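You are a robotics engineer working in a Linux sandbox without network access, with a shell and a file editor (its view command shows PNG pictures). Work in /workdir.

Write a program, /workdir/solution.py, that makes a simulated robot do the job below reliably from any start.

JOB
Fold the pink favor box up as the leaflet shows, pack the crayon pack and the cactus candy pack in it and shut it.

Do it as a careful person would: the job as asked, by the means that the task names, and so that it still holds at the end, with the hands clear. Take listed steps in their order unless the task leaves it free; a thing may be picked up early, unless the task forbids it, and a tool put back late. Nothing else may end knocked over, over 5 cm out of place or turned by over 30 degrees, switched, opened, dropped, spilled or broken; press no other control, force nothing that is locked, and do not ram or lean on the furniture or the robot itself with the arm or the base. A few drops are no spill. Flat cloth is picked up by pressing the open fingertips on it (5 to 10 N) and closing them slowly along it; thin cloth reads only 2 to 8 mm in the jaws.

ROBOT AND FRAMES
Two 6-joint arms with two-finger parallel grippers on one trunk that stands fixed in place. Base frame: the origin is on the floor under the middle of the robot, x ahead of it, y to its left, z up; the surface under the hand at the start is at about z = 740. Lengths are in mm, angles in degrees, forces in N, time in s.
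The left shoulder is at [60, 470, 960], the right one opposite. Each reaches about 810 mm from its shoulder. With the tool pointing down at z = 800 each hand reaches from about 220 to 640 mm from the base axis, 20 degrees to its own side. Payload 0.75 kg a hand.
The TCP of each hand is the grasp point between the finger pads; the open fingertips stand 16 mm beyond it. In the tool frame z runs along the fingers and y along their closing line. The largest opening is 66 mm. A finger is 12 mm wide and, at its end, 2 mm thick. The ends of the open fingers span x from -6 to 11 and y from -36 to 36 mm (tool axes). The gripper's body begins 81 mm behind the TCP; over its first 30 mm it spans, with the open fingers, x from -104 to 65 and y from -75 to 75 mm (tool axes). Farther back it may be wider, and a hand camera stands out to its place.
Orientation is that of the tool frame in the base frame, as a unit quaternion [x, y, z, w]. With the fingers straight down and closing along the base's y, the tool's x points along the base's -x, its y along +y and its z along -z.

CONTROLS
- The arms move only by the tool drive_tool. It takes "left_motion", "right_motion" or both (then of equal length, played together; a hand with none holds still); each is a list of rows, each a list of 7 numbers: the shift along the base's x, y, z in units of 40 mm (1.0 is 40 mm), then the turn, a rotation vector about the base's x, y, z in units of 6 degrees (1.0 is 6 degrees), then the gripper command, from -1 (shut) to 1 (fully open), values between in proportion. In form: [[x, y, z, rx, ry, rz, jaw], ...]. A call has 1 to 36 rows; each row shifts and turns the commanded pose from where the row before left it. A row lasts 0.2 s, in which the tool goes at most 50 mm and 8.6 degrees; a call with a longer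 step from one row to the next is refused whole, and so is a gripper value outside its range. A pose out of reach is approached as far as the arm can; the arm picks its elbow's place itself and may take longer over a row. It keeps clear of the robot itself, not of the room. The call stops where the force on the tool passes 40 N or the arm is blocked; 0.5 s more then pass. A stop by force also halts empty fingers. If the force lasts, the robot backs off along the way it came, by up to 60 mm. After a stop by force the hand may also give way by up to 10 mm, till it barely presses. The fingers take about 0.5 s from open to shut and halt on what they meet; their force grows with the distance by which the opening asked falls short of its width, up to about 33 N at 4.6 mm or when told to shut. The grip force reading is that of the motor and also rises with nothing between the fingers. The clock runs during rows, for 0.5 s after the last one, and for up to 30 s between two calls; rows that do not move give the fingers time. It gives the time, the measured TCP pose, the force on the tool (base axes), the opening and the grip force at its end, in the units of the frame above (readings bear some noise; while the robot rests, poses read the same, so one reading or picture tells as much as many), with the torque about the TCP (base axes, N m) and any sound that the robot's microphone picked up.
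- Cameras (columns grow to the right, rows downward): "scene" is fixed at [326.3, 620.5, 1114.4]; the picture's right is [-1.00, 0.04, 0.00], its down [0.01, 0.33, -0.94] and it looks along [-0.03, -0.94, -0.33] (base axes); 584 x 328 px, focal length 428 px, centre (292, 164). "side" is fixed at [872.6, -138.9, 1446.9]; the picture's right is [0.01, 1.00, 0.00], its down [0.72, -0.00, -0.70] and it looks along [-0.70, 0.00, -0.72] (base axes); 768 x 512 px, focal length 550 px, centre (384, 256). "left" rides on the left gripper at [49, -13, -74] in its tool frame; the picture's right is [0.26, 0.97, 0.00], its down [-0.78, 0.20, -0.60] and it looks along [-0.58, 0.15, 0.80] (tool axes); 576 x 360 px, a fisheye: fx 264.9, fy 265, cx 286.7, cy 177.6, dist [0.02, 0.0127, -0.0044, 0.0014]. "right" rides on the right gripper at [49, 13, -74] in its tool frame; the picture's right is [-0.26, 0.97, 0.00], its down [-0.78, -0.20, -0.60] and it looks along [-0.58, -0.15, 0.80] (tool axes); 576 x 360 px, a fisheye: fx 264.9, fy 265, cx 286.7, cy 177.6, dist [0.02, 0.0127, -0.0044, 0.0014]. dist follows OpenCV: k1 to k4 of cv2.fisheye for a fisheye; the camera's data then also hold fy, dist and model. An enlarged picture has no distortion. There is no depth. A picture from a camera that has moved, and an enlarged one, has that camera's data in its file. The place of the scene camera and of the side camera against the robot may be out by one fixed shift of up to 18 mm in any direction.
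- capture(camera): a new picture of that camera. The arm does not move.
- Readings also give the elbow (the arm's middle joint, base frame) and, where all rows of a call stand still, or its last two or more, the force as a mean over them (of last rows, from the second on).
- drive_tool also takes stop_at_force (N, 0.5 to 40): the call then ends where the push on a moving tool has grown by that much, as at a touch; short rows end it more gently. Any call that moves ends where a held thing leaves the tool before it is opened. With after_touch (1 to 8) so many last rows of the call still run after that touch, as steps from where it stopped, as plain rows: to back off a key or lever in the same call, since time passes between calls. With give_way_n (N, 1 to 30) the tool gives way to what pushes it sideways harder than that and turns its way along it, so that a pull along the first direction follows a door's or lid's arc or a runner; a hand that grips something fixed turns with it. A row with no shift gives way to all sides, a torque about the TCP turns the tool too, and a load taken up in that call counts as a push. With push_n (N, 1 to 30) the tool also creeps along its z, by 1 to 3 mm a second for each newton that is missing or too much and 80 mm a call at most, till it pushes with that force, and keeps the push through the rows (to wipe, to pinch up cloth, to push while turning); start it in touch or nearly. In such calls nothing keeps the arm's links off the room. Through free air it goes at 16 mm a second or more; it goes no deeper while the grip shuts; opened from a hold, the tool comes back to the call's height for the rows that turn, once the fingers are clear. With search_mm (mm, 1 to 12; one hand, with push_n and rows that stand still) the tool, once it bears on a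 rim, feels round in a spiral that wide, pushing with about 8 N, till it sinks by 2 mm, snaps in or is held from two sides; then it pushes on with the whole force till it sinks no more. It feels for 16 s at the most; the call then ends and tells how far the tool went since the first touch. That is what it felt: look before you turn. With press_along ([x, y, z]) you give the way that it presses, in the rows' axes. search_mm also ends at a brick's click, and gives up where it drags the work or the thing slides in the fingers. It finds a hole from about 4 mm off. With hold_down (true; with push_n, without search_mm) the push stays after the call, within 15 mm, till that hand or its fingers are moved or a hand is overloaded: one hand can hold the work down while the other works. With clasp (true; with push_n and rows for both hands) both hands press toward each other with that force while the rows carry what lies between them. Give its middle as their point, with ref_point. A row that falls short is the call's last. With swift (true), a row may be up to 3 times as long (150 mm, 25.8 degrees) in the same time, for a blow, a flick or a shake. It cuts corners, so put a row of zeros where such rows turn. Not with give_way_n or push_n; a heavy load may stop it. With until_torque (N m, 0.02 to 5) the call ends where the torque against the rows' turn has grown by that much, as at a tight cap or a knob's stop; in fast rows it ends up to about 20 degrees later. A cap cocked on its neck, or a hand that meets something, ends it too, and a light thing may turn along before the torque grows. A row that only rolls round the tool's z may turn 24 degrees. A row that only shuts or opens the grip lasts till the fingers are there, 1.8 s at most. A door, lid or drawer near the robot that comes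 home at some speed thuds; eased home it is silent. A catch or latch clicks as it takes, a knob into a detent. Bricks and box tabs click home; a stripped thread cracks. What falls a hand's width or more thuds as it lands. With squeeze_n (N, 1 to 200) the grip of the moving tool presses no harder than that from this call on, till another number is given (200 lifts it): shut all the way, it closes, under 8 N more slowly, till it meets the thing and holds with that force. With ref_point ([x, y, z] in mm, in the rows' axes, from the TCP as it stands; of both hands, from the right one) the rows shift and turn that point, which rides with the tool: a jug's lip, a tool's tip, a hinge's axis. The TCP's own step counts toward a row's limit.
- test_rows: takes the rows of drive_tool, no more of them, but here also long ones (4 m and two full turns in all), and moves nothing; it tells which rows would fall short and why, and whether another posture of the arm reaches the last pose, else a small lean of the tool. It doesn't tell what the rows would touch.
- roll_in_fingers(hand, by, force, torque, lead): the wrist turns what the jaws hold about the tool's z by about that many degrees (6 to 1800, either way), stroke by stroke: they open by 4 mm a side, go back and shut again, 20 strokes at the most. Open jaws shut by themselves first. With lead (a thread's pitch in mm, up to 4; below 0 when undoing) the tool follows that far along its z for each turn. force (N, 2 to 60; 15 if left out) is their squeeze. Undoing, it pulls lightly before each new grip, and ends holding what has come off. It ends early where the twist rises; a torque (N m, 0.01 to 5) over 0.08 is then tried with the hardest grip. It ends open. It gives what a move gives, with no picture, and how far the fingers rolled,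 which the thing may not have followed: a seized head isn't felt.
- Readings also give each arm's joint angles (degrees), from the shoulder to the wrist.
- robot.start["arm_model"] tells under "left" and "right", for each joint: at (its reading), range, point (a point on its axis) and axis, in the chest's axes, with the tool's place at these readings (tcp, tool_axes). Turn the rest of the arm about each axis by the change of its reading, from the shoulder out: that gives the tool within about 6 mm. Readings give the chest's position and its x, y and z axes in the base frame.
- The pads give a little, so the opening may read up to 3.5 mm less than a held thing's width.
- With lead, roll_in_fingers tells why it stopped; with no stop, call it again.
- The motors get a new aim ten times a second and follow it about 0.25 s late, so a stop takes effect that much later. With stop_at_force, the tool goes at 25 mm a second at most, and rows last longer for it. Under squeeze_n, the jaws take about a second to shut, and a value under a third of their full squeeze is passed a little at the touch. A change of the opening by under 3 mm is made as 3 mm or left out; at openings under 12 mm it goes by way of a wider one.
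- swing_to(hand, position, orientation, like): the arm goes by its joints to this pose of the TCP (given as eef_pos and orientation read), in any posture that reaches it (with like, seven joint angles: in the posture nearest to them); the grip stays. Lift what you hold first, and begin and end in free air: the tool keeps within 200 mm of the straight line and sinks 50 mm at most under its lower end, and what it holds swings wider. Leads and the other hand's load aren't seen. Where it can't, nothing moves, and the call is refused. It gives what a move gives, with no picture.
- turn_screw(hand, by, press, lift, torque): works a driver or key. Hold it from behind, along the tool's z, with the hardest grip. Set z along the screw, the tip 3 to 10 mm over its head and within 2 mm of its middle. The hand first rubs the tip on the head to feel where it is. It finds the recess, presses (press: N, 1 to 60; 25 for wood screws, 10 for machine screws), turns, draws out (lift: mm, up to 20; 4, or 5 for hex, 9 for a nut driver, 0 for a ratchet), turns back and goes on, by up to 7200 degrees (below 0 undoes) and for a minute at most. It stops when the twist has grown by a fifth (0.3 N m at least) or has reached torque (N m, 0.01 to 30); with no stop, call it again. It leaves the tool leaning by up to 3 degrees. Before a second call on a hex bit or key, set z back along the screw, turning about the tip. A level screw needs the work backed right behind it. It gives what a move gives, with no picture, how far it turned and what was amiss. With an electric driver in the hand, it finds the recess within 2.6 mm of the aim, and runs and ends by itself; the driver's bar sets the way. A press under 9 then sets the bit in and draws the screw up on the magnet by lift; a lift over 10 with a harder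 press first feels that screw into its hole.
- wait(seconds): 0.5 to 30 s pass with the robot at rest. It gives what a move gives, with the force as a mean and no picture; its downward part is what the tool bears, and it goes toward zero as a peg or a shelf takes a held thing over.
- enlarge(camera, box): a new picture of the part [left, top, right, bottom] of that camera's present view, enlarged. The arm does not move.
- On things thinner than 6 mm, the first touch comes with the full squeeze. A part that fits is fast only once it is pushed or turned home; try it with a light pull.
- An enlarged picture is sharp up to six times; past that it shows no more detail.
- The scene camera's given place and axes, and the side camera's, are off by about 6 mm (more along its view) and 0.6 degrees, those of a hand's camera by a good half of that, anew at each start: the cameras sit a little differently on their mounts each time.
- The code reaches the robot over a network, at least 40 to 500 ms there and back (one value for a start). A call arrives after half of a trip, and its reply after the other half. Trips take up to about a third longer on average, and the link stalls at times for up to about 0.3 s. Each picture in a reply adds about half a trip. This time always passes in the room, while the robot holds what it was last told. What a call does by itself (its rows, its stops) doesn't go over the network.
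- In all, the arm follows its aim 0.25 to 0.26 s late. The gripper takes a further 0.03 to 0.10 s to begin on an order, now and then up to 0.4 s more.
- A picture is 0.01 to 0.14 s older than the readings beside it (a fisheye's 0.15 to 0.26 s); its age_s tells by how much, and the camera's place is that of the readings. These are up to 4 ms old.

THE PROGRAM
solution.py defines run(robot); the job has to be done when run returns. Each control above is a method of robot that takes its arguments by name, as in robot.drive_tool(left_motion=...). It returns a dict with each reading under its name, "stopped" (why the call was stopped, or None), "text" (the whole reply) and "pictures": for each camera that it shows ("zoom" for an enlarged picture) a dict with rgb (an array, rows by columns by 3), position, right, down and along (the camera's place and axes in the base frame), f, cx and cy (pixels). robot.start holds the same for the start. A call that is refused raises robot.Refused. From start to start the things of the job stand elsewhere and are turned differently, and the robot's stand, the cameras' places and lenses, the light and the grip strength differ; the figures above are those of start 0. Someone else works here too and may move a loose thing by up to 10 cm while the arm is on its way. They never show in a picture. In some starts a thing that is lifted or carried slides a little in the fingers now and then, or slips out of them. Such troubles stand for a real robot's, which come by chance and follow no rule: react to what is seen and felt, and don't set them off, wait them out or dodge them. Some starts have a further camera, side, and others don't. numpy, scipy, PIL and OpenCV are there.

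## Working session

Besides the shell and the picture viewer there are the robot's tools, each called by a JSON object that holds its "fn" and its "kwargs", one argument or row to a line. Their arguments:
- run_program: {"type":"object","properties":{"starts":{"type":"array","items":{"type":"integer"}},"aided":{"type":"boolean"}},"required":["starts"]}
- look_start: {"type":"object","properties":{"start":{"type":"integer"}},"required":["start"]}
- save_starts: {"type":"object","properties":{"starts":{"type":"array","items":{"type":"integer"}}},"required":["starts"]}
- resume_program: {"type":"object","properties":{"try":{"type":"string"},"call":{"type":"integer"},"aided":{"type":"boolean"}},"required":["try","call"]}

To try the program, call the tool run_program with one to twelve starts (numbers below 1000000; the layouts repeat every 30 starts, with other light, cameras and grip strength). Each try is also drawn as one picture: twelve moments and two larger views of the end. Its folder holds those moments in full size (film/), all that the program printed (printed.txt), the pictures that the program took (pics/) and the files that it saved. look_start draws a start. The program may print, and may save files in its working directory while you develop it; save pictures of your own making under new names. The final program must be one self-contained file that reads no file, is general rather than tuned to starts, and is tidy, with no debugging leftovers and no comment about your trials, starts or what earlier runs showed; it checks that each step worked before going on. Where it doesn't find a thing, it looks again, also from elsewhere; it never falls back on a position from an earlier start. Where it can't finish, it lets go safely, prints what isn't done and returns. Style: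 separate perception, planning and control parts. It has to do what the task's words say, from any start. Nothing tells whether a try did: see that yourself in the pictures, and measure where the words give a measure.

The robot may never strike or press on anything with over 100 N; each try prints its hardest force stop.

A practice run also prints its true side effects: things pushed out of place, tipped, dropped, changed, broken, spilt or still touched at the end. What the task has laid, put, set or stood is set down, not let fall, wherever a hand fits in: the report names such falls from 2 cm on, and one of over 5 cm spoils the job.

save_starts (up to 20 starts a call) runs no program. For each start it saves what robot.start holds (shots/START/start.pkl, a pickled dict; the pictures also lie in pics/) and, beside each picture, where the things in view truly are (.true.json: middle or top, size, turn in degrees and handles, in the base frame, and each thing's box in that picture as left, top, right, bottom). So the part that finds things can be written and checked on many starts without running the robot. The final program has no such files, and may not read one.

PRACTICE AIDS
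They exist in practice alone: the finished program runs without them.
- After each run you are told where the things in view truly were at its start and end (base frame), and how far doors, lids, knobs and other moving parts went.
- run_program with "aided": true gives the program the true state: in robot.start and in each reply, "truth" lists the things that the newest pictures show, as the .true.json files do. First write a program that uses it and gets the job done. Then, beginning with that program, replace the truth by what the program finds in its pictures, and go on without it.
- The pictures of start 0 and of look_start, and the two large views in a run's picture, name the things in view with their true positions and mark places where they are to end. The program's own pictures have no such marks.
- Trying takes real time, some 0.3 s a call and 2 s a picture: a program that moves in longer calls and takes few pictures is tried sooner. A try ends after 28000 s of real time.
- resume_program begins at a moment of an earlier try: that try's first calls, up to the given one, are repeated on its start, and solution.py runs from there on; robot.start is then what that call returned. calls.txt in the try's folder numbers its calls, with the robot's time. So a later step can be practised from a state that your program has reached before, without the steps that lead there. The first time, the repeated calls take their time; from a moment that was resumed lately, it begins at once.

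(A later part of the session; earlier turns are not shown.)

```bash
cd /workdir && cat exp/box.py exp/ctl.py exp/com.py
```

```text
def _sym(h): return [(a,b) for a,b in h]+[(a,-b) for a,b in h[::-1]]
# panel: parent, hinge origin in the parent (along, across), heading of the panel in the parent, outline (along, across)
PANELS={'floor':(None,(0,0),0,_sym([(-56.5,88.3),(56.5,88.3)])),
 'front':('floor',(-56.5,0),180,_sym([(0,85),(54.2,85),(54.2,10.5),(49,9.1),(45.2,5.3),(43.8,.1)])),
 'back':('floor',(56.5,0),0,_sym([(0,85),(55.1,85)])),
 'lid':('back',(55.1,0),0,_sym([(0,77.3),(109.4,77.3)])),
 'tuck':('lid',(109.4,0),0,_sym([(0,72.2),(26,72.2),(33.2,71),(40.8,65.8),(45.4,58.7),(46.9,51)]))}
for _n,_s in (('l',1),('r',-1)):
    _ear=[(0,2.5),(48.2,2.5),(52,6.5),(52,36.1),(27,50.3),(0,51.9)]
    PANELS[_n+'fe']=('front',(0,-85*_s),-90*_s,[(a,_s*b) for a,b in _ear])
    PANELS[_n+'be']=('back',(0,85*_s),90*_s,[(a,-_s*b) for a,b in _ear])
    PANELS[_n+'ow']=('floor',(0,88.3*_s),90*_s,_sym([(0,57.6),(55,57.6)]))
    PANELS[_n+'wt']=(_n+'ow',(55,0),0,_sym([(0,53.6),(6.8,53.3)]))
    PANELS[_n+'iw']=(_n+'wt',(6.8,0),0,_sym([(0,53.3),(52.4,50.7),(52.4,41),(55.4,38.5),(55.4,20.8),(52.4,17.8)]))
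    PANELS[_n+'lw']=('lid',(0,76.6*_s),90*_s,[(a,-_s*b) for a,b in [(0,1.4),(8.1,3),(15.2,6.6),(23.6,13.7),(30.8,21.9),(38.2,33.2),(46,46.7),(46,85.1),(0,102)]])
def frames(ang,c=np.zeros(3),R=np.eye(3)):
    F={'floor':(c+R[:,2]*1.4,R)}
    for n,(par,o,hd,_) in PANELS.items():
        if par: p,M=F[par]; F[n]=(p+M[:,:2]@o,M@Rz(hd)@Ry(-ang.get(n,0)))
    return F
def att(s,out=0,back=0,turn=0):
    """Hand attitude: body leaning out to its side and back to the lid; turn 0 = jaws across, fisheye in front; 90 = fisheye outside."""
    return Rot.from_rotvec([-s*out,back,0],degrees=True).as_matrix()@Rz(-s*turn)@np.diag([-1.,1,-1])
import pickle, base64, time
np.set_printoptions(precision=1, suppress=True, linewidth=200)
DOWN=np.diag([-1.,1,-1]); TIP=16.
DATA=[]
LOGF=open('log.txt','w')
def log(*a): print(*a,file=LOGF,flush=True)
def f3(v): return ','.join(f'{x:.0f}' for x in v)
def rotv(R): return Rot.from_matrix(R).as_rotvec(degrees=True)
def rotm(v): return Rot.from_rotvec(v,degrees=True).as_matrix()
def grav(h,q):
    p,R,ax,pts=fk(h,q,True); t=np.zeros(6)
    for m,c,n in [(.8,(pts[1]+pts[2]*2)/3,2),(.7,(pts[2]+pts[3])/2,3),(.8,pts[3]+R[:,2]*85,5)]:
        t[:n]+=np.einsum('ij,ij->i',ax[:n],np.cross((c-pts[:n])/1000,[0,0,-9.81*m]))
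    return t
class Arm:
    def __init__(s,h,r):
        s.h=h; s.off=np.zeros(6); s.sag=np.zeros(6); s.dead=np.array([.2,1.,.45,.2,.25,.3]); s.bias=np.zeros(6)
        s.read(r); s.cp,s.cR=fk(h,s.q); s.qd=s.q.copy(); s.w=66.; s.dir=np.zeros(6)
    f=np.zeros(3); stiff=np.array([120,330,300,30,55,20.])
    def read(s,r):
        h=s.h; s.q=ik(h,r[h+'_eef_pos'],Rot.from_quat(r[h+'_orientation']).as_matrix(),q6(r,h))
        s.F=np.array(r.get(h+'_mean force',r[h+'_contact_force'])); s.width=r[h+'_grip_width']
    def true(s,q):
        p,R=fk(s.h,q+s.off+s.sag*grav(s.h,q)); return p+TIP*R[:,2],R
    def solve(s,p,R,like):
        q=ik(s.h,p-TIP*R[:,2],R,like+s.off)-s.off; return q-s.sag*grav(s.h,q)
    def aim(s): return s.true(s.qd)
    def now(s): return s.true(s.q)
    def expand(s,keys):
        p0,R0=s.aim(); w0=s.w; segs=[]
        for k in keys:
            p=np.array(k.get('p',p0),float);R=k.get('R',R0);w=k.get('w',w0);v=k.get('v',150)
            rv=rotv(R@R0.T); n=k.get('n') or max(.02,np.linalg.norm(p-p0)/(v*.2),np.linalg.norm(rv)/6.5,abs(w-w0)/20)
            if k.get('j'):
                like=np.array([58,30,90,0,600,0]);qa,qb=s.solve(p0,R0,like),s.solve(p,R,like);m=int(np.abs(qb-qa).max()/15)+1;pa,wa=p0,w0
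                for f in np.arange(1,m+1)/m:
                    p1,R1,w1=pa+(p-pa)*f,s.true(qa+(qb-qa)*f)[1],wa+(w-wa)*f;rv=rotv(R1@R0.T)
                    segs.append((max(np.linalg.norm(p1-p0)/(v*.2),np.linalg.norm(rv)/7,np.abs(qb-qa).max()/m/10,.02),p0,p1-p0,R0,rv,w0,w1-w0));p0,R0,w0=p1,R1,w1
                continue
            segs.append((n,p0,p-p0,R0,rv,w0,w-w0)); p0,R0,w0=p,R,w
        ends=np.cumsum([g[0] for g in segs]); T=ends[-1]
        n=int(np.ceil(T+2.6)); st=np.ones(n); st[0]=.5; st[-3:]=[.55,.27,.08]; out=[]
        for t in np.cumsum(st)/st.sum()*T:
            i=min(np.searchsorted(ends,t),len(segs)-1); n,p,dp,R,rv,w,dw=segs[i]; f=1-(ends[i]-t)/n
            out.append((p+dp*f,rotm(rv*f)@R,w+dw*f))
        return out
    x=np.r_[.15,.9,.5,.15,.2,.15, 0,-.07,0,0,0,0, np.zeros(6)]; P=np.diag(np.r_[.1,.25,.2,.1,.1,.1, 0,.04,.06,.3,.3,0, 4,4,6,.7,.7,.7]**2); tr=np.zeros(6)
    def row(s,t):
        if t is not None:
            q=s.solve(t[0],t[1],s.qd); d=q-s.qd; s.dir=np.clip(s.dir+d/.15,-1,1); s.tr=s.tr*np.exp(-np.abs(d).max()/12); s.qd=q; s.w=t[2]
        p,R=fk(s.h,s.qd+s.x[:6]*s.dir+s.x[6:12]*grav(s.h,s.qd)+s.tr); p=p+s.x[12:15]; R=rotm(s.x[15:])@R
        a=np.round((p-s.cp)/40,2); b=np.round(rotv(R@s.cR.T)/6,2)
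        s.cp=s.cp+a*40; s.cR=rotm(b*6)@s.cR
        return [float(x) for x in (*a,*b,round(float(np.clip(s.w/33-1,-1,1)),2))]
    def learn(s):
        p,R=fk(s.h,s.q); y=np.r_[s.cp-p,rotv(s.cR@R.T)]; J=jac(s.h,s.q)*np.r_[[17.45]*3,[1]*3][:,None]
        H=np.c_[J*s.dir,J*grav(s.h,s.q),np.eye(6)]; N=J@np.diag(np.array([.15,.4,.3,.6,.6,.6])**2)@J.T+np.eye(6)*.05
        G=s.P@H.T@np.linalg.inv(H@s.P@H.T+N); s.x=s.x+G@(y-H@s.x); s.P=s.P-G@H@s.P
        s.tr=np.linalg.solve(J.T@J+.01*np.eye(6),J.T@(y-H@s.x))
    def trim(s):
        e=(s.qd-s.q); flip=(np.abs(e)>[.07,.07,.1,.4,.25,.6])&(np.sign(e)!=s.dir)
        s.dir=np.where(flip,np.sign(e),s.dir); s.tr=np.where(flip,0,s.tr)
    def reset(s):
        s.cp,s.cR=fk(s.h,s.q); s.qd=s.q.copy(); s.dir=np.zeros(6); s.tr=np.zeros(6); s.x=np.r_[s.x[:12],np.zeros(6)]
        s.P=s.P.copy(); s.P[12:]=0; s.P[:,12:]=0; s.P[12:,12:]=np.diag([9,9,16,.3,.3,.3])
class Bot:
    def __init__(s,robot):
        s.r=robot; s.last=robot.start; s.n=0
        if 'left_eef_pos' in s.last: s.arm={h:Arm(h,s.last) for h in SIDE}
    def go(s,tag='',fine=0,kw={},ang={},**keys):
        P={h:s.arm[h].expand(k) for h,k in keys.items()}; n=max(map(len,P.values()))
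        for h in P: P[h]+=[None]*(n-len(P[h]))
        n=len(P[h])
        for i in range(0,n,36):
            s.last=r=s.r.drive_tool(**{h+'_motion':[s.arm[h].row(t) for t in P[h][i:i+36]] for h in P},**kw); s.n+=1
            for a in s.arm.values(): a.read(r); DATA.append((a.h,a.h in P,tag,a.q,ik(a.h,a.cp,a.cR,a.q),a.F,r[a.h+'_torque']))
            pickle.dump(DATA,open('data.pkl','wb'))
            ex={k:v for k,v in r.items() if v and not k.startswith(('left_','right_','chest','time','text','truth','stops so','stopped in')) and 'allow' not in k}
            if ex: log('  !!',tag,str(ex)[:200])
            if any('reach' in k for k in ex): raise SystemExit
            if r['stopped'] or any('reach' in k for k in ex):
                for h in P:
                    s.arm[h].reset()
                fine=0; break
        if fine:
            for h in P: s.arm[h].learn()
            err={h:np.linalg.norm(s.arm[h].now()[0]-s.arm[h].aim()[0]) for h in P}
            if fine>0 and max(err.values())>2:
                for h in P: s.arm[h].trim()
                return s.go(tag and tag+f' ({max(err.values()):.1f})',fine-1,**{h:[K()] for h in P})
        for h in P:
            a=s.arm[h];p,R=a.now();pd,Rd=a.aim()
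            if tag: log(f'#{s.n} {tag} {h[0]}',f3(s.tobox(p)),'e',f3((p-pd)@s.bR),'F',f3(a.F@s.bR),'w',a.width)
        return r
    def tobox(s,p): return (p-s.bc)@s.bR
    def P(s,u,v,z): return s.bc+s.bR@[u,v,z]
    def cap(s,cam):
        r=s.r.capture(camera=cam); s.n+=1; s.tr=r.get('truth'); return r['pictures'][cam]
    def zoom(s,cam,P,half):
        c=s.cams[cam];d=(np.array(P)-c['position']);z=d@c['along'];u=c['cx']+c['f']*(d@c['right'])/z;v=c['cy']+c['f']*(d@c['down'])/z;k=half*c['f']/z
        r=s.r.enlarge(camera=cam,box=[int(u-k),int(v-k),int(u+k),int(v+k)]); s.n+=1; s.tr=r.get('truth'); return r['pictures']['zoom']
    def state(s,tr=None):
        T={t['name'].replace('pink favor box','').strip():t for t in (tr or s.last['truth'])}
        log('    ',f3([*T['']['centre'],T['']['yaw']+90,T['']['tilt']]) if '' in T else '',' '.join(f"{''.join(w[0] for w in n.split())}={t['now']:.0f}" for n,t in sorted(T.items()) if abs(t.get('now',0))>.6))
        return T
    def save(s,name):
        pickle.dump({k:({h:a.__dict__ for h,a in v.items()} if k=='arm' else v) for k,v in s.__dict__.items() if k not in('r','last')},open(name+'.pkl','wb')); log('SAVED',name,'call',s.n)
    def load(s,blob):
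        d=pickle.loads(base64.b64decode(blob)); arms=d.pop('arm'); s.__dict__.update(d); s.arm={}
        for h,v in arms.items(): a=Arm.__new__(Arm); a.__dict__.update(v); s.arm[h]=a
def K(p=None,R=None,w=None,v=None,n=None,f=None): return {k:x for k,x in dict(p=p,R=R,w=w,v=v,n=n,f=f).items() if x is not None}
Z=np.array([0,0,1.])
cs=lambda a:np.cos(np.radians(a)); sn=lambda a:np.sin(np.radians(a))
NAMES={'fw':'front','bw':'back','l':'lid','tf':'tuck'}
def rebox(b,cam=None,**ang):
    if cam: b.cap(cam)
    T=b.state(b.tr if cam else None)
    if '' in T: b.bc=np.array(T['']['centre'][:2]+[740.]);b.bR=Rz(T['']['yaw']+90)
    else: log('no box in truth')
    for n,t in T.items():
        k=''.join(w[0] for w in n.split())
        if 'now' in t: b.__dict__.setdefault('ang',{})[NAMES.get(k,k)]=t['now']
def B(b,h,p=None,a=None,w=None,v=None,fin=0,n=None):
    """Key in the box frame, mirrored for the hand: p=(u, outward, z); fin: offset of the tool's middle from p along the jaw line."""
    s=SIDE[h]; st=b.__dict__.setdefault('mem',{}).setdefault(h,{})
    if a is not None: st['a']=a
    R=b.bR@att(s,*st['a'])
    return K(None if p is None else b.P(p[0],s*p[1],p[2])+R[:,1]*s*fin,R,w,v,n)
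def mv(b,tag,fine=0,L=None,R=None,both=None,st=False,ang={},**kw):
    ks={h:[B(b,h,*k) if isinstance(k,tuple) else dict(B(b,h,*k),j=1) if isinstance(k,list) else k for k in x] for h,x in (('left',L or both),('right',R or both)) if x}
    r=b.go(tag,fine,kw,ang,**ks)
    if st: b.state()
    return r
OTHER={'left':'right','right':'left'}
def one(b,h,tag,keys,fine=0,**kw): return mv(b,tag,fine,**{h[0].upper():keys},**kw)
def press(b,hs,force,tag=''):
    for i in range(4):
        ks={}
        for h in hs:
            a=b.arm[h];p=a.aim()[0];k=1.8*(430/np.hypot(p[0]-60,p[1]-470*SIDE[h]))**2.5
            have=min(max(a.now()[0][2]-p[2],0)*k*1.3,a.F[2]) if i else 0
            if have<force*.8 and np.linalg.norm(a.F)<28: ks[h]=[K(p-Z*((force-have)/k*.8+(0 if i else p[2]-742)),v=50)]
        if not ks: break
        b.go(tag,**ks)
def pry(b,h,edge,inward,r,a,fin,hold,ha,ths=(25,55),over=22):
    """edge (u,out) and inward (du,dout) mirrored for h; hold mirrored for the other hand."""
    g=OTHER[h];e=np.array(edge)-6*np.array(inward);V=b.bR@[inward[0],SIDE[h]*inward[1],0];A,G=b.arm[h],b.arm[g]
    b.go('over',1,**{h:[B(b,h,(*e,50),a,66,None,fin),B(b,h,(*e,10),fin=fin)],g:[B(b,g,(*hold,50),ha,66),B(b,g,(*hold,12))]})
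    press(b,[h],8,'touch'); press(b,[g],20,'hold')
    p=A.aim()[0];p[2]=A.now()[0][2]
    b.go('in',**{g:[K(G.aim()[0]-V*(6+over-6),v=30)],h:[K(n=3),K(p+6*V,n=1)]}); b.state(); a0=0
    for th in ths:
        b.go('lift',**{h:[K(p+6*V+r*(V*(1-cs(t))+Z*sn(t)),v=25) for t in np.arange(a0,th+1,5)]}); b.state(); a0=th
    b.go('',**{h:[K(A.aim()[0]-35*V+5*Z,v=60),K(A.aim()[0]-45*V+30*Z)],g:[K(n=1),K(G.now()[0]+30*Z)]}); rebox(b)
def straddle(b,h,th,r,out,du,dz=.52,v=50,w=66):
    s=SIDE[h];d=np.array([du,s*np.sqrt(1-du*du-dz*dz),dz]);n=np.array([-sn(min(th,105)),0,cs(min(th,105))]);j=n-d*(n@d);j/=np.linalg.norm(j);y=-s*j
    return K(b.P(56.5+r*cs(th),s*out,1.4+r*sn(th))+b.bR@(j*w/2-1.4*n),b.bR@np.c_[np.cross(y,-d),y,-d],w,v)

def up(b,h,d=30): return K(b.arm[h].now()[0]+d*Z)
def barc(th,r,v): return (56.5+r*cs(th)+4*sn(th),v,1.4+r*sn(th)-4*cs(th))

def drag(b,c,yaw,at,n=3):
    at=dict(zip(SIDE,at));A=lambda h:att(SIDE[h],6,np.clip((290-b.P(*at[h],0)[0])/4,0,20),0)
    b.go('',-1,**{h:[dict(K(b.P(*at[h],65),A(h),0),j=1),K(b.P(*at[h],15))] for h in SIDE})
    press(b,SIDE,13,'dp'); z={h:b.arm[h].aim()[0][2]-740 for h in SIDE};c0=b.bc;y0=rotv(b.bR)[2];ks={h:[] for h in SIDE}
    for f in np.arange(1,7)/6:
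        b.bc=c0+(np.array([*c,740.])-c0)*f;b.bR=Rz(y0+(yaw-y0)*f)
        for h in SIDE: ks[h].append(K(b.P(*at[h],z[h]),A(h),n=max(abs(yaw-y0)/30,np.linalg.norm(c0[:2]-c)/60,.5)))
    b.go('drag',-1,**{h:ks[h]+[K(b.P(*at[h],40),n=3)] for h in SIDE}); rebox(b)
    if abs(rotv(b.bR)[2]-yaw)>8 and n: drag(b,c,yaw,at.values(),n-1)
def farc(th,r,v): return (-56.5-r*cs(th)-4*sn(th),v,1.4+r*sn(th)-4*cs(th))
```

View /workdir/start0/pics/000_side.png

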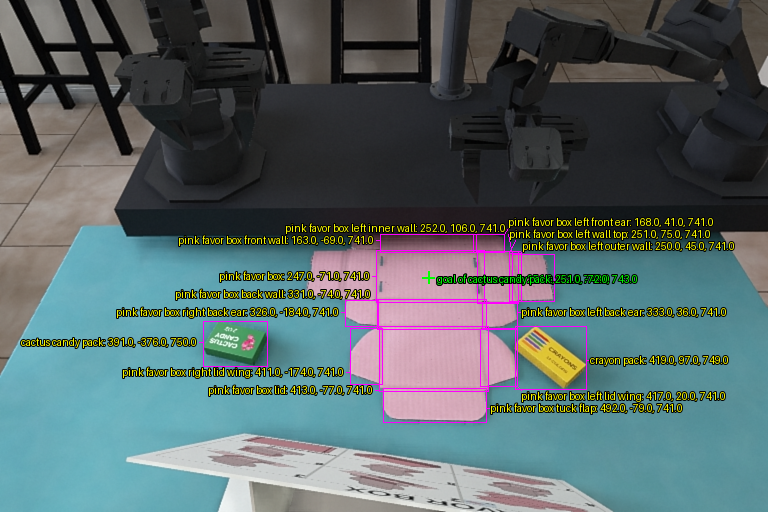

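```bash
cd /workdir && cat exp/kin.py exp/vis.py tools/geo.py tools/dry.py tools/mk.py tools/last.sh; ls pics start0/pics; ls runs/026_start19 runs/026_start19/pics runs/026_start19/film
```

```text
import numpy as np
from scipy.spatial.transform import Rotation as Rot
SIDE={'left':1,'right':-1}
def Rx(a): c,s=np.cos(np.radians(a)),np.sin(np.radians(a)); return np.array([[1,0,0],[0,c,-s],[0,s,c]])
def Ry(a): c,s=np.cos(np.radians(a)),np.sin(np.radians(a)); return np.array([[c,0,s],[0,1,0],[-s,0,c]])
def Rz(a): c,s=np.cos(np.radians(a)),np.sin(np.radians(a)); return np.array([[c,-s,0],[s,c,0],[0,0,1]])
UP=np.array([60,0,300.]); FORE=300.; HAND=199.7
def fk(h,q,full=False):
    s=-SIDE[h]
    p0=np.array([60,470*SIDE[h],960.])
    R1=Rz(s*q[0]); R2=R1@Ry(q[1]); pe=p0+R2@UP
    R3=R2@Ry(q[2]); pw=pe+R3[:,2]*FORE
    R4=R3@Rz(s*q[3]); R5=R4@Ry(q[4]); R6=R5@Rz(s*q[5]); p=pw+R6[:,2]*HAND
    if full:
        ax=np.array([[0,0,s],R1[:,1],R1[:,1],s*R3[:,2],R4[:,1],s*R5[:,2]]); pts=np.array([p0,p0,pe,pw,pw,pw])
        return p,R6,ax,pts
    return p,R6
def jac(h,q):
    p,R,ax,pts=fk(h,q,True)
    return np.vstack([np.cross(ax,p-pts).T/1000,ax.T])
def ik(h,p,R,like):
    s=-SIDE[h]
    w=np.array(p)-R[:,2]*HAND-[60,470*SIDE[h],960.]
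    a=np.degrees(np.arctan2(w[1],w[0])); r=np.hypot(w[0],w[1]); d=np.linalg.norm(w); L=np.linalg.norm(UP); o=np.degrees(np.arctan2(60,300))
    b=np.degrees(np.arccos(np.clip((L*L+d*d-FORE**2)/(2*L*d),-1,1)))
    e=np.degrees(np.arccos(np.clip((d*d-L*L-FORE**2)/(2*L*FORE),-1,1)))
    q1=np.degrees(np.arctan2(r,w[2]))-b-o; q2=e+o
    M=(Rz(a)@Ry(q1+q2)).T@R
    best=None
    for f in (1,-1):
        q4=f*np.degrees(np.arccos(np.clip(M[2,2],-1,1)))
        q3=np.degrees(np.arctan2(f*M[1,2],f*M[0,2])); q5=np.degrees(np.arctan2(f*M[2,1],-f*M[2,0]))
        q=np.array([s*a,q1,q2,s*q3,q4,s*q5])
        if best is None or np.abs(q-like).sum()<np.abs(best-like).sum(): best=q
    return best
def q6(r,h): return np.delete(np.array(r[h+'_joint angles']),2)
import cv2, numpy as np
from scipy.optimize import least_squares
from scipy.ndimage import map_coordinates
from scipy.spatial.transform import Rotation as Rot
HALF=[(-100.3,0),(-101.7,5.3),(-105.5,9.1),(-110.7,10.5),(-110.7,85.3),(-108.4,85.3),(-106.8,112),(-92.6,137),(-63,137),(-59,133.2),(-57.6,133.2),(-57.6,143.3),(-53.6,143.3),(-50.7,202.5),(-41,202.5),(-38.5,205.5),(-20.8,205.5),(-17.8,202.5),
      (17.8,202.5),(20.8,205.5),(38.5,205.5),(41,202.5),(50.7,202.5),(53.6,143.3),(57.6,143.3),(57.6,133.2),(59,133.2),(63,137),(92.6,137),(106.8,112),(108.4,85.3),(112,85.3),(112,78),(113,78),(114.6,84.7),(118.2,91.8),(125.3,100.2),(133.5,107.4),(144.8,114.8),(158.3,122.6),(196.7,122.6),(213.3,78),(221,78),(221,72.2),(247,72.2),(254.2,71),(261.8,65.8),(266.4,58.7),(267.9,51)]
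OUTLINE=np.array(HALF+[(u,-v) for u,v in HALF[:0:-1]])
def _sdf():
    S=4;m=np.zeros((700*S,700*S),np.uint8)
    cv2.fillPoly(m,[np.round(((OUTLINE+[270,350])*S)*16).astype(np.int32)],1,shift=4)
    return (cv2.distanceTransform(1-m,cv2.DIST_L2,5)-cv2.distanceTransform(m,cv2.DIST_L2,5))/S+.1
SDF=_sdf()
def sdf(uv): return map_coordinates(SDF,[(uv[:,1]+350)*4,(uv[:,0]+270)*4],order=1,mode='nearest')
def rays(c,px):
    x=(px[:,0]+.5-c['cx'])/c['f'];y=(px[:,1]+.5-c['cy'])/c.get('fy',c['f'])
    if c.get('model')=='fisheye':
        rd=np.hypot(x,y)+1e-9;t=rd.copy();k=c['dist']
        for _ in range(6): t=rd/(1+k[0]*t**2+k[1]*t**4+k[2]*t**6+k[3]*t**8)
        return np.c_[x/rd*np.sin(t),y/rd*np.sin(t),np.cos(t)]
    d=np.c_[x,y,np.ones_like(x)];return d/np.linalg.norm(d,axis=1)[:,None]
def pix(c,d):
    if c.get('model')=='fisheye':
        r=np.hypot(d[:,0],d[:,1])+1e-9;t=np.arctan2(r,d[:,2]);k=c['dist'];s=t*(1+k[0]*t**2+k[1]*t**4+k[2]*t**6+k[3]*t**8)/r
    else: s=1/d[:,2]
    return np.c_[c['cx']+c['f']*d[:,0]*s-.5,c['cy']+c.get('fy',c['f'])*d[:,1]*s-.5]
def camR(c):
    U,_,V=np.linalg.svd(np.array([c['right'],c['down'],c['along']]).T);return U@V
def classes(rgb):
    f=cv2.GaussianBlur(rgb.astype('f4'),(0,0),.7)+4
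    rg=np.log(f[...,0]/f[...,1]);bg=np.log(f[...,2]/f[...,1])
    pink=(rg>.1)&(bg>-.08)&(f[...,0]>75)
    teal=(rg<-.25)&(bg>-.2)&(f[...,1]>50)
    return f,pink,teal
def edge_points(rgb):
    f,pink,teal=classes(rgb);k=np.ones((7,7),'u1')
    near=cv2.dilate(cv2.erode(pink.astype('u1'),np.ones((2,2),'u1')),k)&cv2.dilate(cv2.erode(teal.astype('u1'),np.ones((2,2),'u1')),k)
    r=f[...,0];gx=cv2.Sobel(r,-1,1,0)/8;gy=cv2.Sobel(r,-1,0,1)/8;g=np.hypot(gx,gy)
    y,x=np.nonzero(near&(g>8));n=np.c_[gx[y,x],gy[y,x]]/g[y,x][:,None]
    a=map_coordinates(g,[y-n[:,1],x-n[:,0]],order=1);b=map_coordinates(g,[y+n[:,1],x+n[:,0]],order=1);m=g[y,x]
    ok=(m>=a)&(m>b)
    return (np.c_[x,y]+n*((a-b)/(2*(a+b-2*m)-1e-9))[:,None])[ok]
import cv2
from scipy.spatial import cKDTree
exec(open('/workdir/exp/kin.py').read()); exec(open('/workdir/exp/box.py').read())
np.set_printoptions(precision=0,suppress=True,linewidth=200)
def loft(secs,d=5):
    P=[]
    for a,b in zip(secs,secs[1:]):
        for t in np.linspace(0,1,int(abs(a[0]-b[0])/d)+2):
            z,x0,x1,y0,y1=np.array(a)*(1-t)+np.array(b)*t
            xs=np.linspace(x0,x1,int(abs(x1-x0)/d)+2);ys=np.linspace(y0,y1,int(abs(y1-y0)/d)+2)
            P+=[(x,y,z) for i,x in enumerate(xs) for j,y in enumerate(ys) if t in(0,1) or i in(0,len(xs)-1) or j in(0,len(ys)-1)]
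    return np.array(P)
FING=loft([(0,-2,8,0,2),(-58,-24,24,8,25),(-68,-27,27,10,26),(-73,-19,19,10,26),(-87,-19,19,8,26)],4)
BODY={'rail':loft([(-87,-22,19,-75,75),(-105,-22,19,-75,75),(-110,-35,29,-75,75),(-115,-35,29,-75,75)],6),
 'd405':loft([(-106,-104,-100,-26,26),(-130,-117,-62,-26,26),(-150,-78,-40,-26,26)],6),
 'wrist':loft([(-100,-40,-20,-15,15),(-116,-40,18,-36,36),(-165,-40,12,-38,38),(-245,-37,15,-38,38)],8)}
EYE=loft([(-88,50,56,-11,11),(-100,30,64,-11,11),(-110,48,54,-11,11)])
def hand(s,p,R,w):
    f=np.vstack([(FING+[0,w/2,0])*[1,k,1] for k in(1,-1)])
    return {n:q@R.T+p for n,q in dict(BODY,eye=EYE+[0,-13*s,0],fing=f[f[:,2]<-14],tip=f[f[:,2]>=-14]).items()}
def pdist(n,fr,P):
    q=(P-fr[0])@fr[1];O=np.array(PANELS[n][3],float);A=O;B=np.roll(O,-1,0);d=B-A
    r=q[:,None,:2]-A;t=np.clip((r*d).sum(2)/((d*d).sum(1)+1e-9),0,1);e=np.linalg.norm(r-t[...,None]*d,axis=2).min(1)
    ins=(((A[:,1]>q[:,1:2])!=(B[:,1]>q[:,1:2]))&(r[...,0]<d[:,0]*r[...,1]/(d[:,1]+1e-12))).sum(1)%2==1
    return np.hypot(np.where(ins,0,e),q[:,2]).min()-1.4
def check(ang,L=None,R=None,x0=345,lim=14,show=True,y0=0):
    F=frames(ang);H={};out=[];js=''
    for h,k in(('left',L),('right',R)):
        if k is None: continue
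        s=SIDE[h];p=np.array(k[0],float);H[h]=hand(s,p,k[1],k[2])
        t=p+[x0,y0,740]-16*k[1][:,2];q=ik(h,t,k[1],np.array([58,30,90,0,60,0]));rr=np.linalg.norm(t-HAND*k[1][:,2]-[60,470*s,960])
        js+=f' {h[0]}:reach{rr:.0f} q{q[3:]}'; out.append((596-rr,h[0]+'.reach'))
        for n,P in H[h].items():
            if n=='tip': continue
            if n!='fing': out.append((P[:,2].min(),f'{h[0]}.{n}/table'))
            out.append((np.maximum(P[:,0]+x0-150,P[:,2]-93).min(),f'{h[0]}.{n}/plate'))
            for m in F:
                if F[m][0][2]>2 or abs(F[m][1][2,2])<.999: out.append((pdist(m,F[m],P)+(8 if n=='fing' else 0),f'{h[0]}.{n}/{m}'))
    if len(H)==2:
        for n,P in H['left'].items():
            T=cKDTree(P)
            for m,Q in H['right'].items(): out.append((T.query(Q,distance_upper_bound=60)[0].min()-3,f'l.{n}/r.{m}'))
    out.sort()
    if show: print(' '.join(f'{n}={d-(8 if ".fing/" in n and n.count(".")==1 and "plate" not in n else 0):.0f}' for d,n in out[:6] if d<lim),'|',js)
    return out
import sys,os,base64
os.chdir('/workdir/tmp')
exec(open('/workdir/tools/geo.py').read())
exec(open('/workdir/solution.py').read())
LO=np.array([-175,-104,2,-175,-105,-175]);HI=np.array([175,70,178,175,126,175])
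ANG={}
def clear(b,ang):
    F=frames(ang,b.bc,b.bR);H={};out={}
    for h,a in b.arm.items():
        p,R=a.aim();p=p.copy();p[2]=max(p[2],740);s=SIDE[h];H[h]=hand(s,p,R,a.w)
        out[h[0]+'.reach']=600-np.linalg.norm(p-(16+HAND)*R[:,2]-[60,470*s,960])
        m=np.minimum(a.qd-LO,HI-a.qd);out[f'{h[0]}.J{m.argmin()+1}']=m.min()+3;out[h[0]+'.sing']=abs(a.qd[4])-8
        for n,P in H[h].items():
            if n=='tip': continue
            if n!='fing': out[f'{h[0]}.{n}/table']=P[:,2].min()-740
            out[f'{h[0]}.{n}/plate']=np.hypot(np.maximum(P[:,0]-150,0),np.maximum(P[:,2]-833,0)).min()-32
            for m in F:
                if F[m][0][2]>742 or abs(F[m][1][2,2])<.999: out[f'{h[0]}.{n}/{m}']=pdist(m,F[m],P[::2])+(7 if n=='fing' else 0)
    for n,P in H['left'].items():
        T=cKDTree(P)
        for m,Q in H['right'].items(): out[f'l.{n}|r.{m}']=T.query(Q[::2],distance_upper_bound=40)[0].min()-6
    return out
def go(s,tag='',fine=0,kw={},ang={},**keys):
    P={h:s.arm[h].expand(k) for h,k in keys.items()}; n=max(map(len,P.values()));W={};A0=dict(ANG);ANG.update(ang)
    for i in range(n):
        for h in P:
            a=s.arm[h];q=a.qd
            if i<len(P[h]): a.row(P[h][i]); a.q=a.qd
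            if np.abs(q-a.qd).max()>25: W[h[0]+'.jump']=-np.abs(q-a.qd).max()
        if i%2==0 and i<n-2 or i==n-1:
            f=min(1,(i+.5)/max(n-2.6,.5))
            for k,d in clear(s,{k:A0.get(k,0)*(1-f)+v*f for k,v in ANG.items()}).items(): W[k]=min(W.get(k,99),d)
    bad=' '.join(f'{k}={d-(7 if "fing/" in k and "plate" not in k else 0):.0f}' for k,d in sorted(W.items(),key=lambda x:x[1])[:5] if d<8 and not(tag=='drag' and k.split('/')[-1] in PANELS))
    if bad or '-v' in sys.argv: print(tag,*[h[0]+':'+f3(s.arm[h].qd) for h in P],bad)
    return {'stopped':None}
Bot.go=go
Bot.cap=Bot.zoom=Bot.state=Bot.save=lambda *a,**k:None
def rebox(b,cam=None,**ang): ANG.update(ang); b.ang=dict(ANG)
def press(b,hs,force,tag=''):
    for h in hs:
        p,R=b.arm[h].aim();p[2]=742+abs(R[2,1])*b.arm[h].w/2;b.go('press',**{h:[K(p)]})
class Rb: start={}
run(Rb)
import sys,base64
src=''.join(open(f'/workdir/exp/{n}.py').read()+'\n' for n in ('kin','vis','box','ctl',*sys.argv[1].split(',')))
blob=base64.b64encode(open(sys.argv[2],'rb').read()) if len(sys.argv)>2 else None
open('/workdir/solution.py','w').write(src+f'\nBLOB={blob!r}\n')
compile(src,'s','exec')
cd /workdir; date +%T; d=$(ls -d runs/*|tail -1); cat $d/log.txt; tail -5 $d/printed.txt
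f=$(ls $d/pics/*.png | tail -${1:-6}); python3 tools/mont.py tmp/m.png ${2:-3} ${3:-500} $f
pics:

start0/pics:
000_left.json
000_left.png
000_right.json
000_right.png
000_scene.json
000_scene.png
000_side.json
000_side.png
runs/026_start19:
back.pkl
calls.txt
data.pkl
film
film.png
lean.pkl
log.txt
pics
printed.txt
solution.py
turned.pkl

runs/026_start19/film:
00_136s.png
01_145s.png
02_145s.png
03_154s.png
04_163s.png
05_163s.png
06_174s.png
07_174s.png
08_184s.png
09_196s.png
10_196s.png
11_196s.png

runs/026_start19/pics:
100_zoom.json
100_zoom.png
126_zoom.json
126_zoom.png
130_zoom.json
130_zoom.png
133_side.json
133_side.png
```

View /workdir/runs/026_start19/film.png

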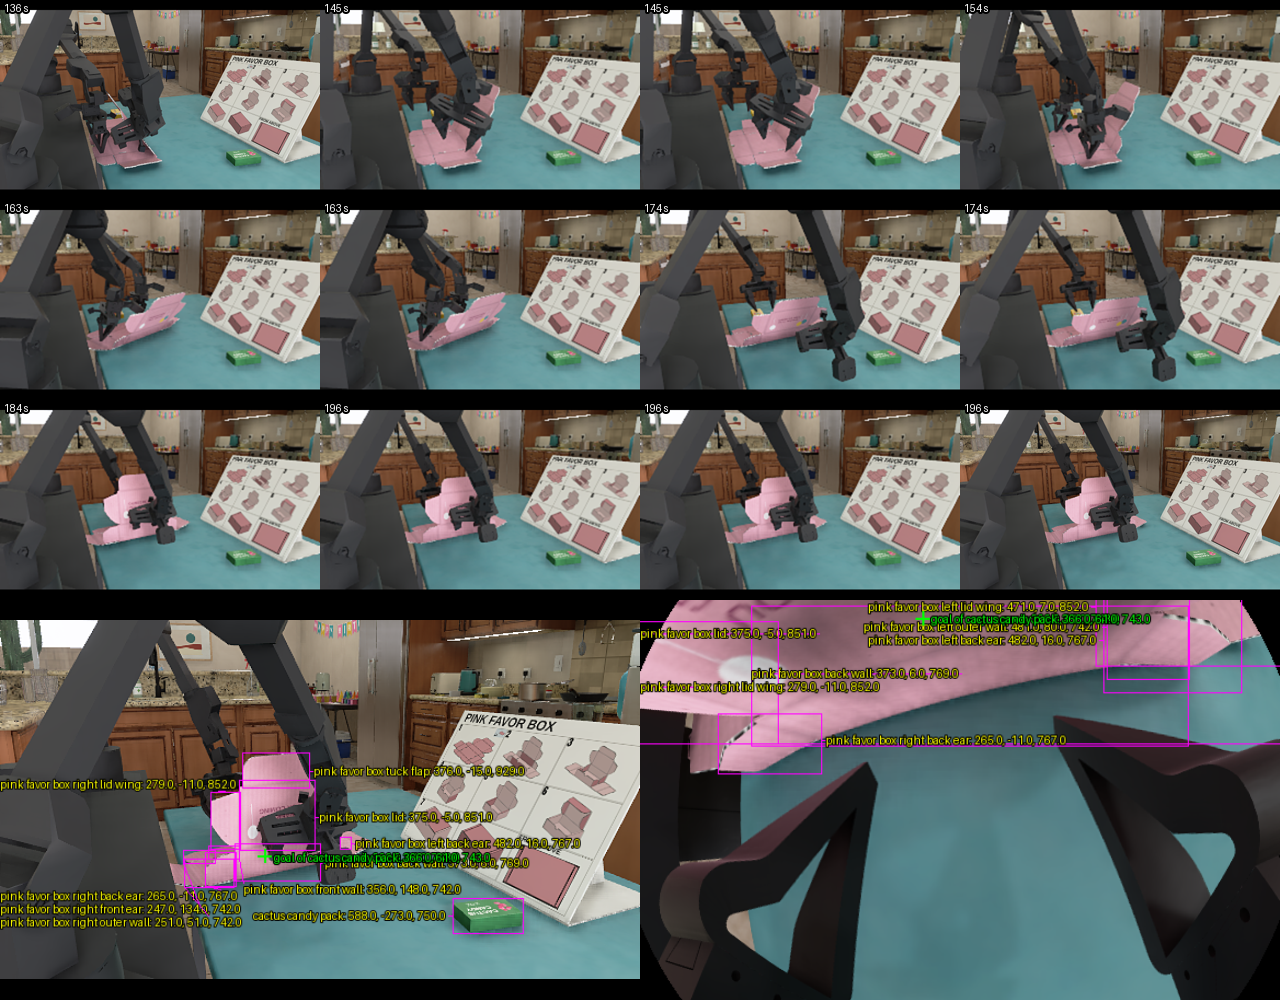

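```bash
cd /workdir && cat exp/e8.py exp/e10.py exp/e11.py exp/e14.py; cat runs/026_start19/log.txt; sed -n '/^def run/,$p' runs/018_start19/solution.py | cut -c1-400 | head -40; ls tmp | head -80
```

```text
def run(robot):
    b=Bot(robot); b.load(BLOB)
    for i in range(2):
        mv(b,'free',-1,both=[((0,115,40),(15,0,90),66)])
        press(b,SIDE,10); z={h:b.arm[h].aim()[0][2]-740 for h in SIDE}
        b.bc=np.array([290,0,740.]);b.bR=Rz(0)
        b.go('drag',-1,**{h:[B(b,h,(0,115,z[h]),v=40),B(b,h,(0,115,40),v=80)] for h in SIDE}); rebox(b)
    b.save('placed')
    pry(b,'left',(0,202.5),(0,-1),58,(10,0,0),-33,(0,0),(20,0,90),(25,50))
    pry(b,'right',(0,202.5),(0,-1),58,(10,0,0),-33,(0,0),(20,0,90),(25,50))
    b.zoom('side',b.P(110,-50,0),150)
    pry(b,'right',(178,122.6),(0,-1),46,(10,0,0),-33,(178,60),(35,0,90))
    mv(b,'',-1,L=[((0,135,60),(30,0,90),66)],R=[((178,150,50),(58,10,90),0)])
    b.zoom('side',b.P(90,-50,30),130)
    b.save('edges')
    mv(b,'ready',1,L=[((0,135,20),)],R=[((178,135,10),None,None,60)]);press(b,['left'],20,'hold');rebox(b)
    mv(b,'under',R=[((178,102,10),None,None,40),((170,85,35),None,None,40)],st=1)
    def arc(th,r,v): return (56.5+r*cs(th)+4*sn(th),v,1.4+r*sn(th)-4*cs(th))
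    for th,r,v,a in ((30,105,68,(52,28,90)),(50,85,62,(46,38,90)),(75,72,58,(44,40,90)),(100,48,55,(36,36,80))):
        mv(b,f'arc{th}',R=[(arc(th,r,v),a,None,50)],st=1)
    b.cap('scene')
    b.bc=b.bc+[55,0,0]
    mv(b,'drag',L=[K(b.arm['left'].aim()[0]+[55,0,0],v=40)],R=[(arc(100,48,55),None,None,40)]); rebox(b)
    for th,r,v,a in ((125,46,45,(28,26,70)),(150,46,40,(22,15,70)),(170,46,40,(20,10,70)),(190,46,40,(20,10,70))):
        mv(b,f'arc{th}',R=[(arc(th,r,v),a,None,50)],st=1)
    b.cap('scene')
    mv(b,'',R=[((45,40,45),(25,35,70)),((100,50,55),(35,35,70))]);rebox(b,'side')
    b.save('back')
    for a in b.arm.values(): log(np.round(a.x,2).tolist())
def run(robot):
    b=Bot(robot); b.load(BLOB); rebox(b,back=88,rlw=16,liw=13,riw=19)
    b.go('rel',right=[straddle(b,'right',70,65,62,.35,.4),straddle(b,'right',38,80,64,.35,.42)],ang=dict(back=40)); b.state()
    mv(b,'rehold',-1,L=[up(b,'left'),((-60,40,50),(10,0,135),66),((-98,-30,40),(0,0,180)),((-98,-30,12),)]); rebox(b); press(b,['left'],20,'hold')
    for th,r,du,dz in ((65,55,.35,.38),(90,44,.35,.38),(110,44,.25,.5),(125,44,.12,.55),(140,44,0,.6)):
        b.go(f'arc{th}',right=[straddle(b,'right',th,r,62,du,dz)],ang=dict(back=th-12)); b.state()
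    b.zoom('scene',b.P(0,0,70),170); b.save('lean')
    mv(b,'leave',L=[up(b,'left',8)],st=1)
    mv(b,'round',-1,L=[((-98,120,12),),((-60,180,40),(10,0,150)),((40,170,60),(20,12,90),0),((29,35,60),(20,12,90))],st=1); rebox(b)
    mv(b,'take',L=[((27,35,28),None,None,40)],st=1,ang=dict(back=135))
    A=b.arm['right'];p,R=A.now()
    mv(b,'out',R=[K(p+b.bR@[0,-25,8],v=50),K(p+b.bR@[0,-100,20])],st=1)
    for th in (155,170,182): mv(b,f'down{th}',L=[(barc(th,45,35),None,None,40)],st=1,ang=dict(back=th-10))
    b.zoom('scene',b.P(0,0,70),170)
    mv(b,'back',L=[(barc(150,45,35),None,None,40),(barc(125,45,35),(20,20,70),None,40)],st=1,ang=dict(back=125))
    mv(b,'back',L=[(barc(100,45,35),(25,30,50),None,40),(barc(75,45,35),(28,33,50),None,40)],st=1,ang=dict(back=90))
    b.cap('side'); b.save('back')
def run(robot):
    b=Bot(robot); b.load(BLOB); rebox(b,back=123,rlw=16,liw=13,riw=19)
    b.go('rel',right=[straddle(b,'right',110,44,62,.25,.5),straddle(b,'right',85,46,62,.35,.42),straddle(b,'right',55,55,64,.35,.42)],ang=dict(back=64)); b.state()
    mv(b,'out',L=[up(b,'left',40)],R=[straddle(b,'right',45,65,160,.35,.42)]); rebox(b)
    mv(b,'',L=[((-60,140,70),(5,0,130))],R=[((-20,190,70),(25,0,40))])
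    drag(b,(355,30),-88,((-80,110),(-20,-125)))
    b.save('turned')
    mv(b,'round',L=[((-130,70,50),(0,0,-90)),[(-130,40,50),(0,-30,-180),66],((-110,0,50),)],R=[((-20,110,220),(0,0,90)),[(150,0,230),(10,0,15),66],((225,0,160),(-5,10,15)),((235,0,120),(-5,35,10)),((235,0,48),(0,57,0))])
    mv(b,'ready',1,L=[((-94,0,12),)],R=[((100,0,42),)]); rebox(b); press(b,['left'],20,'hold')
    for th,a in ((64,57),(95,48),(125,33),(150,25)):
        mv(b,f'arc{th}',R=[(barc(th,43,0),(0,a,0),None,50)],st=1,ang=dict(back=max(64,th-14)))
    b.zoom('side',b.P(0,0,70),200); b.save('lean')
    mv(b,'leave',L=[up(b,'left',8),((-185,0,15),)],st=1)
    for th in (165,185): mv(b,f'down{th}',R=[(barc(th,43,0),None,None,40)],st=1,ang=dict(back=th-14))
    b.zoom('side',b.P(0,0,70),200)
    mv(b,'back',R=[(barc(th,43,0),(0,a,0),None,50) for th,a in ((150,25),(125,33),(95,42),(70,45))],ang=dict(back=88)); rebox(b,'side')
    b.save('back')
def fpath(th): return (-56.5-54.2*cs(th)+3-7,0,1.4+54.2*sn(th)-11.6-4) if th<75 else (-56.5-42*cs(th)-7-1.4*sn(th),0,1.4+42*sn(th)-4)
def run(robot):
    b=Bot(robot); b.load(BLOB); rebox(b,back=123,rlw=16,liw=13,riw=19)
    S=lambda *a,**k:straddle(b,'right',*a,**k)
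    b.go('rel',right=[S(110,44,62,.25,.5),S(85,46,62,.35,.42),S(55,55,64,.35,.42)],ang=dict(back=60))
    mv(b,'rehold',-1,L=[up(b,'left',15),((-70,-30,15),)]); rebox(b); press(b,['left'],25,'hold')
    k=S(90,42,58,0,.42,w=3);k['w']=0
    b.go('grip',right=[S(75,46,60,.2,.42),S(88,42,58,.05,.42,w=50),k,K(n=2)],ang=dict(back=90)); b.state()
    for fs in ((10,20,30),(40,48)): b.go('lift',right=[K(k['p']+b.bR@[113*(cs(f)-1),0,113*sn(f)],v=60) for f in fs]); b.state()
    b.zoom('scene',b.P(0,0,90),200)
    b.go('lower',right=[K(k['p']+b.bR@[113*(cs(f)-1),0,113*sn(f)],v=80) for f in (35,22)]); b.state()
    k=S(62,42,58,.22,.42,w=3);k['w']=0
    mv(b,'set',L=[up(b,'left',45)],R=[k,S(55,50,64,.35,.42),S(45,65,160,.35,.42)],ang=dict(back=60,front=20)); rebox(b)
    b.save('creased')
    mv(b,'',L=[((-60,140,70),(5,0,130))],R=[((-20,190,70),(25,0,40))])
    drag(b,(355,30),-88,((-30,125),(-20,-125)))
    b.save('turned')
    mv(b,'round',L=[((-130,70,50),(0,0,-90)),[(-130,40,50),(0,-30,-180),66],((-135,0,40),)],R=[((-20,110,220),(0,0,90)),[(150,0,230),(10,0,15),66],((225,0,160),(-5,10,15)),((235,0,120),(-5,35,10)),((235,0,48),(0,57,0))])
    mv(b,'ready',1,L=[((-128,0,5),),((-120,0,5),)],R=[((100,0,42),)]); rebox(b)
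    for th,a in ((64,57),(95,48),(125,33),(150,25),(170,25)):
        mv(b,f'arc{th}',R=[(barc(th,43,0),(0,a,0),None,50)],st=1,ang=dict(back=np.clip(th-10,64,146)))
    b.zoom('side',b.P(0,0,70),200)
    mv(b,'back',-1,R=[(barc(th,43,0),(0,a,0),None,70) for th,a in ((150,25),(125,33),(95,42),(70,45))]+[((72,0,9),(0,42,0))],ang=dict(back=82)); rebox(b)
    for ths in ((22,35,50),(65,80,100),(120,140),(160,170)):
        mv(b,f'arc{ths[-1]}',L=[(fpath(th),None,None,50) for th in ths],R=[((64,0,9),)],st=1,ang=dict(front=min(146,ths[-1]-10)))
    b.zoom('side',b.P(0,0,70),200)
    mv(b,'back',-1,L=[(fpath(th),None,None,60) for th in (150,125,100,70)],ang=dict(front=82)); rebox(b,'side')
    b.save('front')
     312,-23,741,0,0 bw=123 l=-1 riw=19 rlw=17
#72 rel r 61,-65,63 e -2,-0,-2 F -9,-4,5 w 65.5
     311,-24,741,0,0 bw=59 l=-1 riw=19 rlw=17
#73 out l -97,-31,31 e 0,2,-6 F 2,0,-5 w 64.7
#73 out r 80,-157,70 e 0,2,1 F 6,4,-7 w 65.5
     311,-23,742,0,0 bw=59 l=-1 riw=19 rlw=17
#76 dp l -81,112,-1 e -1,2,3 F -3,5,12 w 0.0
#76 dp r -20,-124,0 e -0,1,3 F -2,-3,13 w 0.0
#77 dp l -81,112,-1 e -1,1,5 F -5,9,17 w 0.0
#77 dp r -20,-124,0 e -0,1,4 F -3,-6,18 w 0.0
#78 drag l -82,109,34 e -2,-1,-6 F 0,0,-6 w 0.0
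#78 drag r -19,-123,36 e 1,2,-4 F -3,3,-5 w 0.0
     355,44,742,-64,0 liw=13 lwt=2 riw=19
#80 dp l -84,108,-3 e -4,-2,2 F -10,-5,7 w 0.0
#80 dp r -19,-126,0 e 1,-1,7 F 11,-13,16 w 0.0
#81 dp l -82,110,-3 e -2,-0,7 F -13,-6,15 w 0.0
#82 drag l -81,107,34 e -1,-3,-6 F -1,-0,-7 w 0.0
#82 drag r -19,-126,36 e 1,-1,-4 F -5,3,-5 w 0.0
     363,37,742,-83,0 liw=13 lwt=2 riw=19 rlw=16
SAVED turned call 82
#83 round l -110,1,52 e 0,1,2 F 5,7,-6 w 64.7
#83 round r 233,2,48 e -2,2,-0 F -1,1,4 w 65.8
#85 ready (2.8) l -91,2,12 e 3,2,-0 F -5,-5,5 w 64.7
#85 ready (2.8) r 99,1,37 e -1,1,-5 F 4,-7,5 w 65.8
     362,40,742,-83,0 bw=59 rlw=16
#86 hold l -86,4,1 e 5,4,9 F -8,-4,16 w 65.0
#87 hold l -85,5,0 e 6,4,11 F -11,-8,20 w 65.2
#88 arc64 r 81,1,33 e 2,1,-5 F 6,-7,4 w 65.8
     365,37,742,-82,1 bw=67 fw=1 rlw=16
#89 arc95 r 61,2,39 e 4,2,-5 F 4,-1,-6 w 65.8
     365,37,745,-82,3 bw=92 fw=3 rlw=16
#90 arc125 r 40,3,36 e 5,3,-3 F 11,-9,4 w 65.8
     366,36,742,-82,0 bw=124 rlw=16
#91 arc150 r 30,4,27 e 9,4,1 F 20,-15,11 w 66.1
     366,37,741,-82,0 bw=140 lbe=-6 l=-2 rbe=-6 rlw=16
SAVED lean call 92
#93 leave l -183,2,17 e 2,2,2 F 6,6,-7 w 64.7
     366,46,741,-83,0 bw=138 lbe=-6 lwt=2 rbe=-6 rlw=16
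#94 down165 r 17,5,26 e 1,5,9 F 10,-7,12 w 66.1
     367,51,741,-83,0 bw=142 lbe=-10 lwt=2 rbe=-10 rlw=16
#95 down185 r 9,8,23 e -4,8,21 F 13,-9,20 w 66.1
     369,57,741,-83,0 bw=146 lbe=-19 lwt=2 rbe=-19 rlw=16
#97 back r 73,2,42 e -2,2,1 F -7,9,-6 w 65.8
     366,65,741,-83,0 bw=82 lbe=-7 rbe=-7 rlw=16
SAVED back call 98
def run(robot):
    b=Bot(robot); b.load(BLOB)
    mv(b,'ready',2,L=[((-20,20,60),(25,0,90),40),((-20,20,12),)],R=[((172,140,40),(56,0,0),66,None,-33),((172,132,5),None,None,60,-33)]);press(b,['left'],20,'hold');rebox(b)
    b.zoom('side',b.P(172,-122,5),30)
    mv(b,'under',R=[((172,90,5),None,None,40,-33)],st=1)
    mv(b,'under',R=[((170,62,10),None,None,40,-33)],st=1)
    for th,r,v,du in ((20,108,60,.15),(45,95,58,.35),(70,75,55,.4),(85,55,50,.4),(100,47,50,.4)):
        b.go(f'arc{th}',right=[straddle(b,'right',th,r,v,du)]); b.state()
        if th in (45,100): b.zoom('scene',b.P(60,0,80),190)
    b.save('up')
    b.go('rel',right=[straddle(b,'right',70,50,55,.4),straddle(b,'right',40,60,60,.4)]); b.state()
    b.go('out',right=[straddle(b,'right',42,70,150,.4)]); b.state()
    mv(b,'drag',L=[K(b.arm['left'].aim()[0]+[30,0,0],v=40)])
    mv(b,'',-1,L=[K(b.arm['left'].now()[0]+30*Z)]); rebox(b)
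    mv(b,'',-1,L=[((0,140,30),(30,0,90),66),((0,140,15),)]); press(b,['left'],22,'hold'); rebox(b)
    b.zoom('scene',b.P(60,0,80),190)
    b.save('half')
    mv(b,'',L=[K(b.arm['left'].now()[0]+30*Z)],st=1)


BLOB=b'gASVXjEAAAAAAAB9lCiMAW6USy+MA2FybZR9lCiMBGxlZnSUfZQojAFolGgEjANvZmaUjBZudW1weS5fY29yZS5tdWx0aWFycmF5lIwMX3JlY29uc3RydWN0lJOUjAVudW1weZSMB25kYXJyYXmUk5RLAIWUQwFilIeUUpQoSwFLBoWUaAuMBWR0eXBllJOUjAJmOJSJiIeUUpQoSwOMATyUTk5OSv////9K/////0sAdJRiiUMwhetRuB6F2z9mZmZmZmbuPzMzMzMzM/e/CtejcD0K+797FK5H4XrwP4/C9ShcjxBAlHSUYowDc2FnlGgKaA1LAIWUaA+HlFKUKEsBSwaFlGgXiUMwAAAAAAAAAADsUbgeheuxP3sUrkfhesQ/AAAAA
a.py
cal.pkl
cal.py
cal2.py
d1.py
fr.py
log.txt
m.png
m2.png
rect.png
rect.py
stiff.py
```

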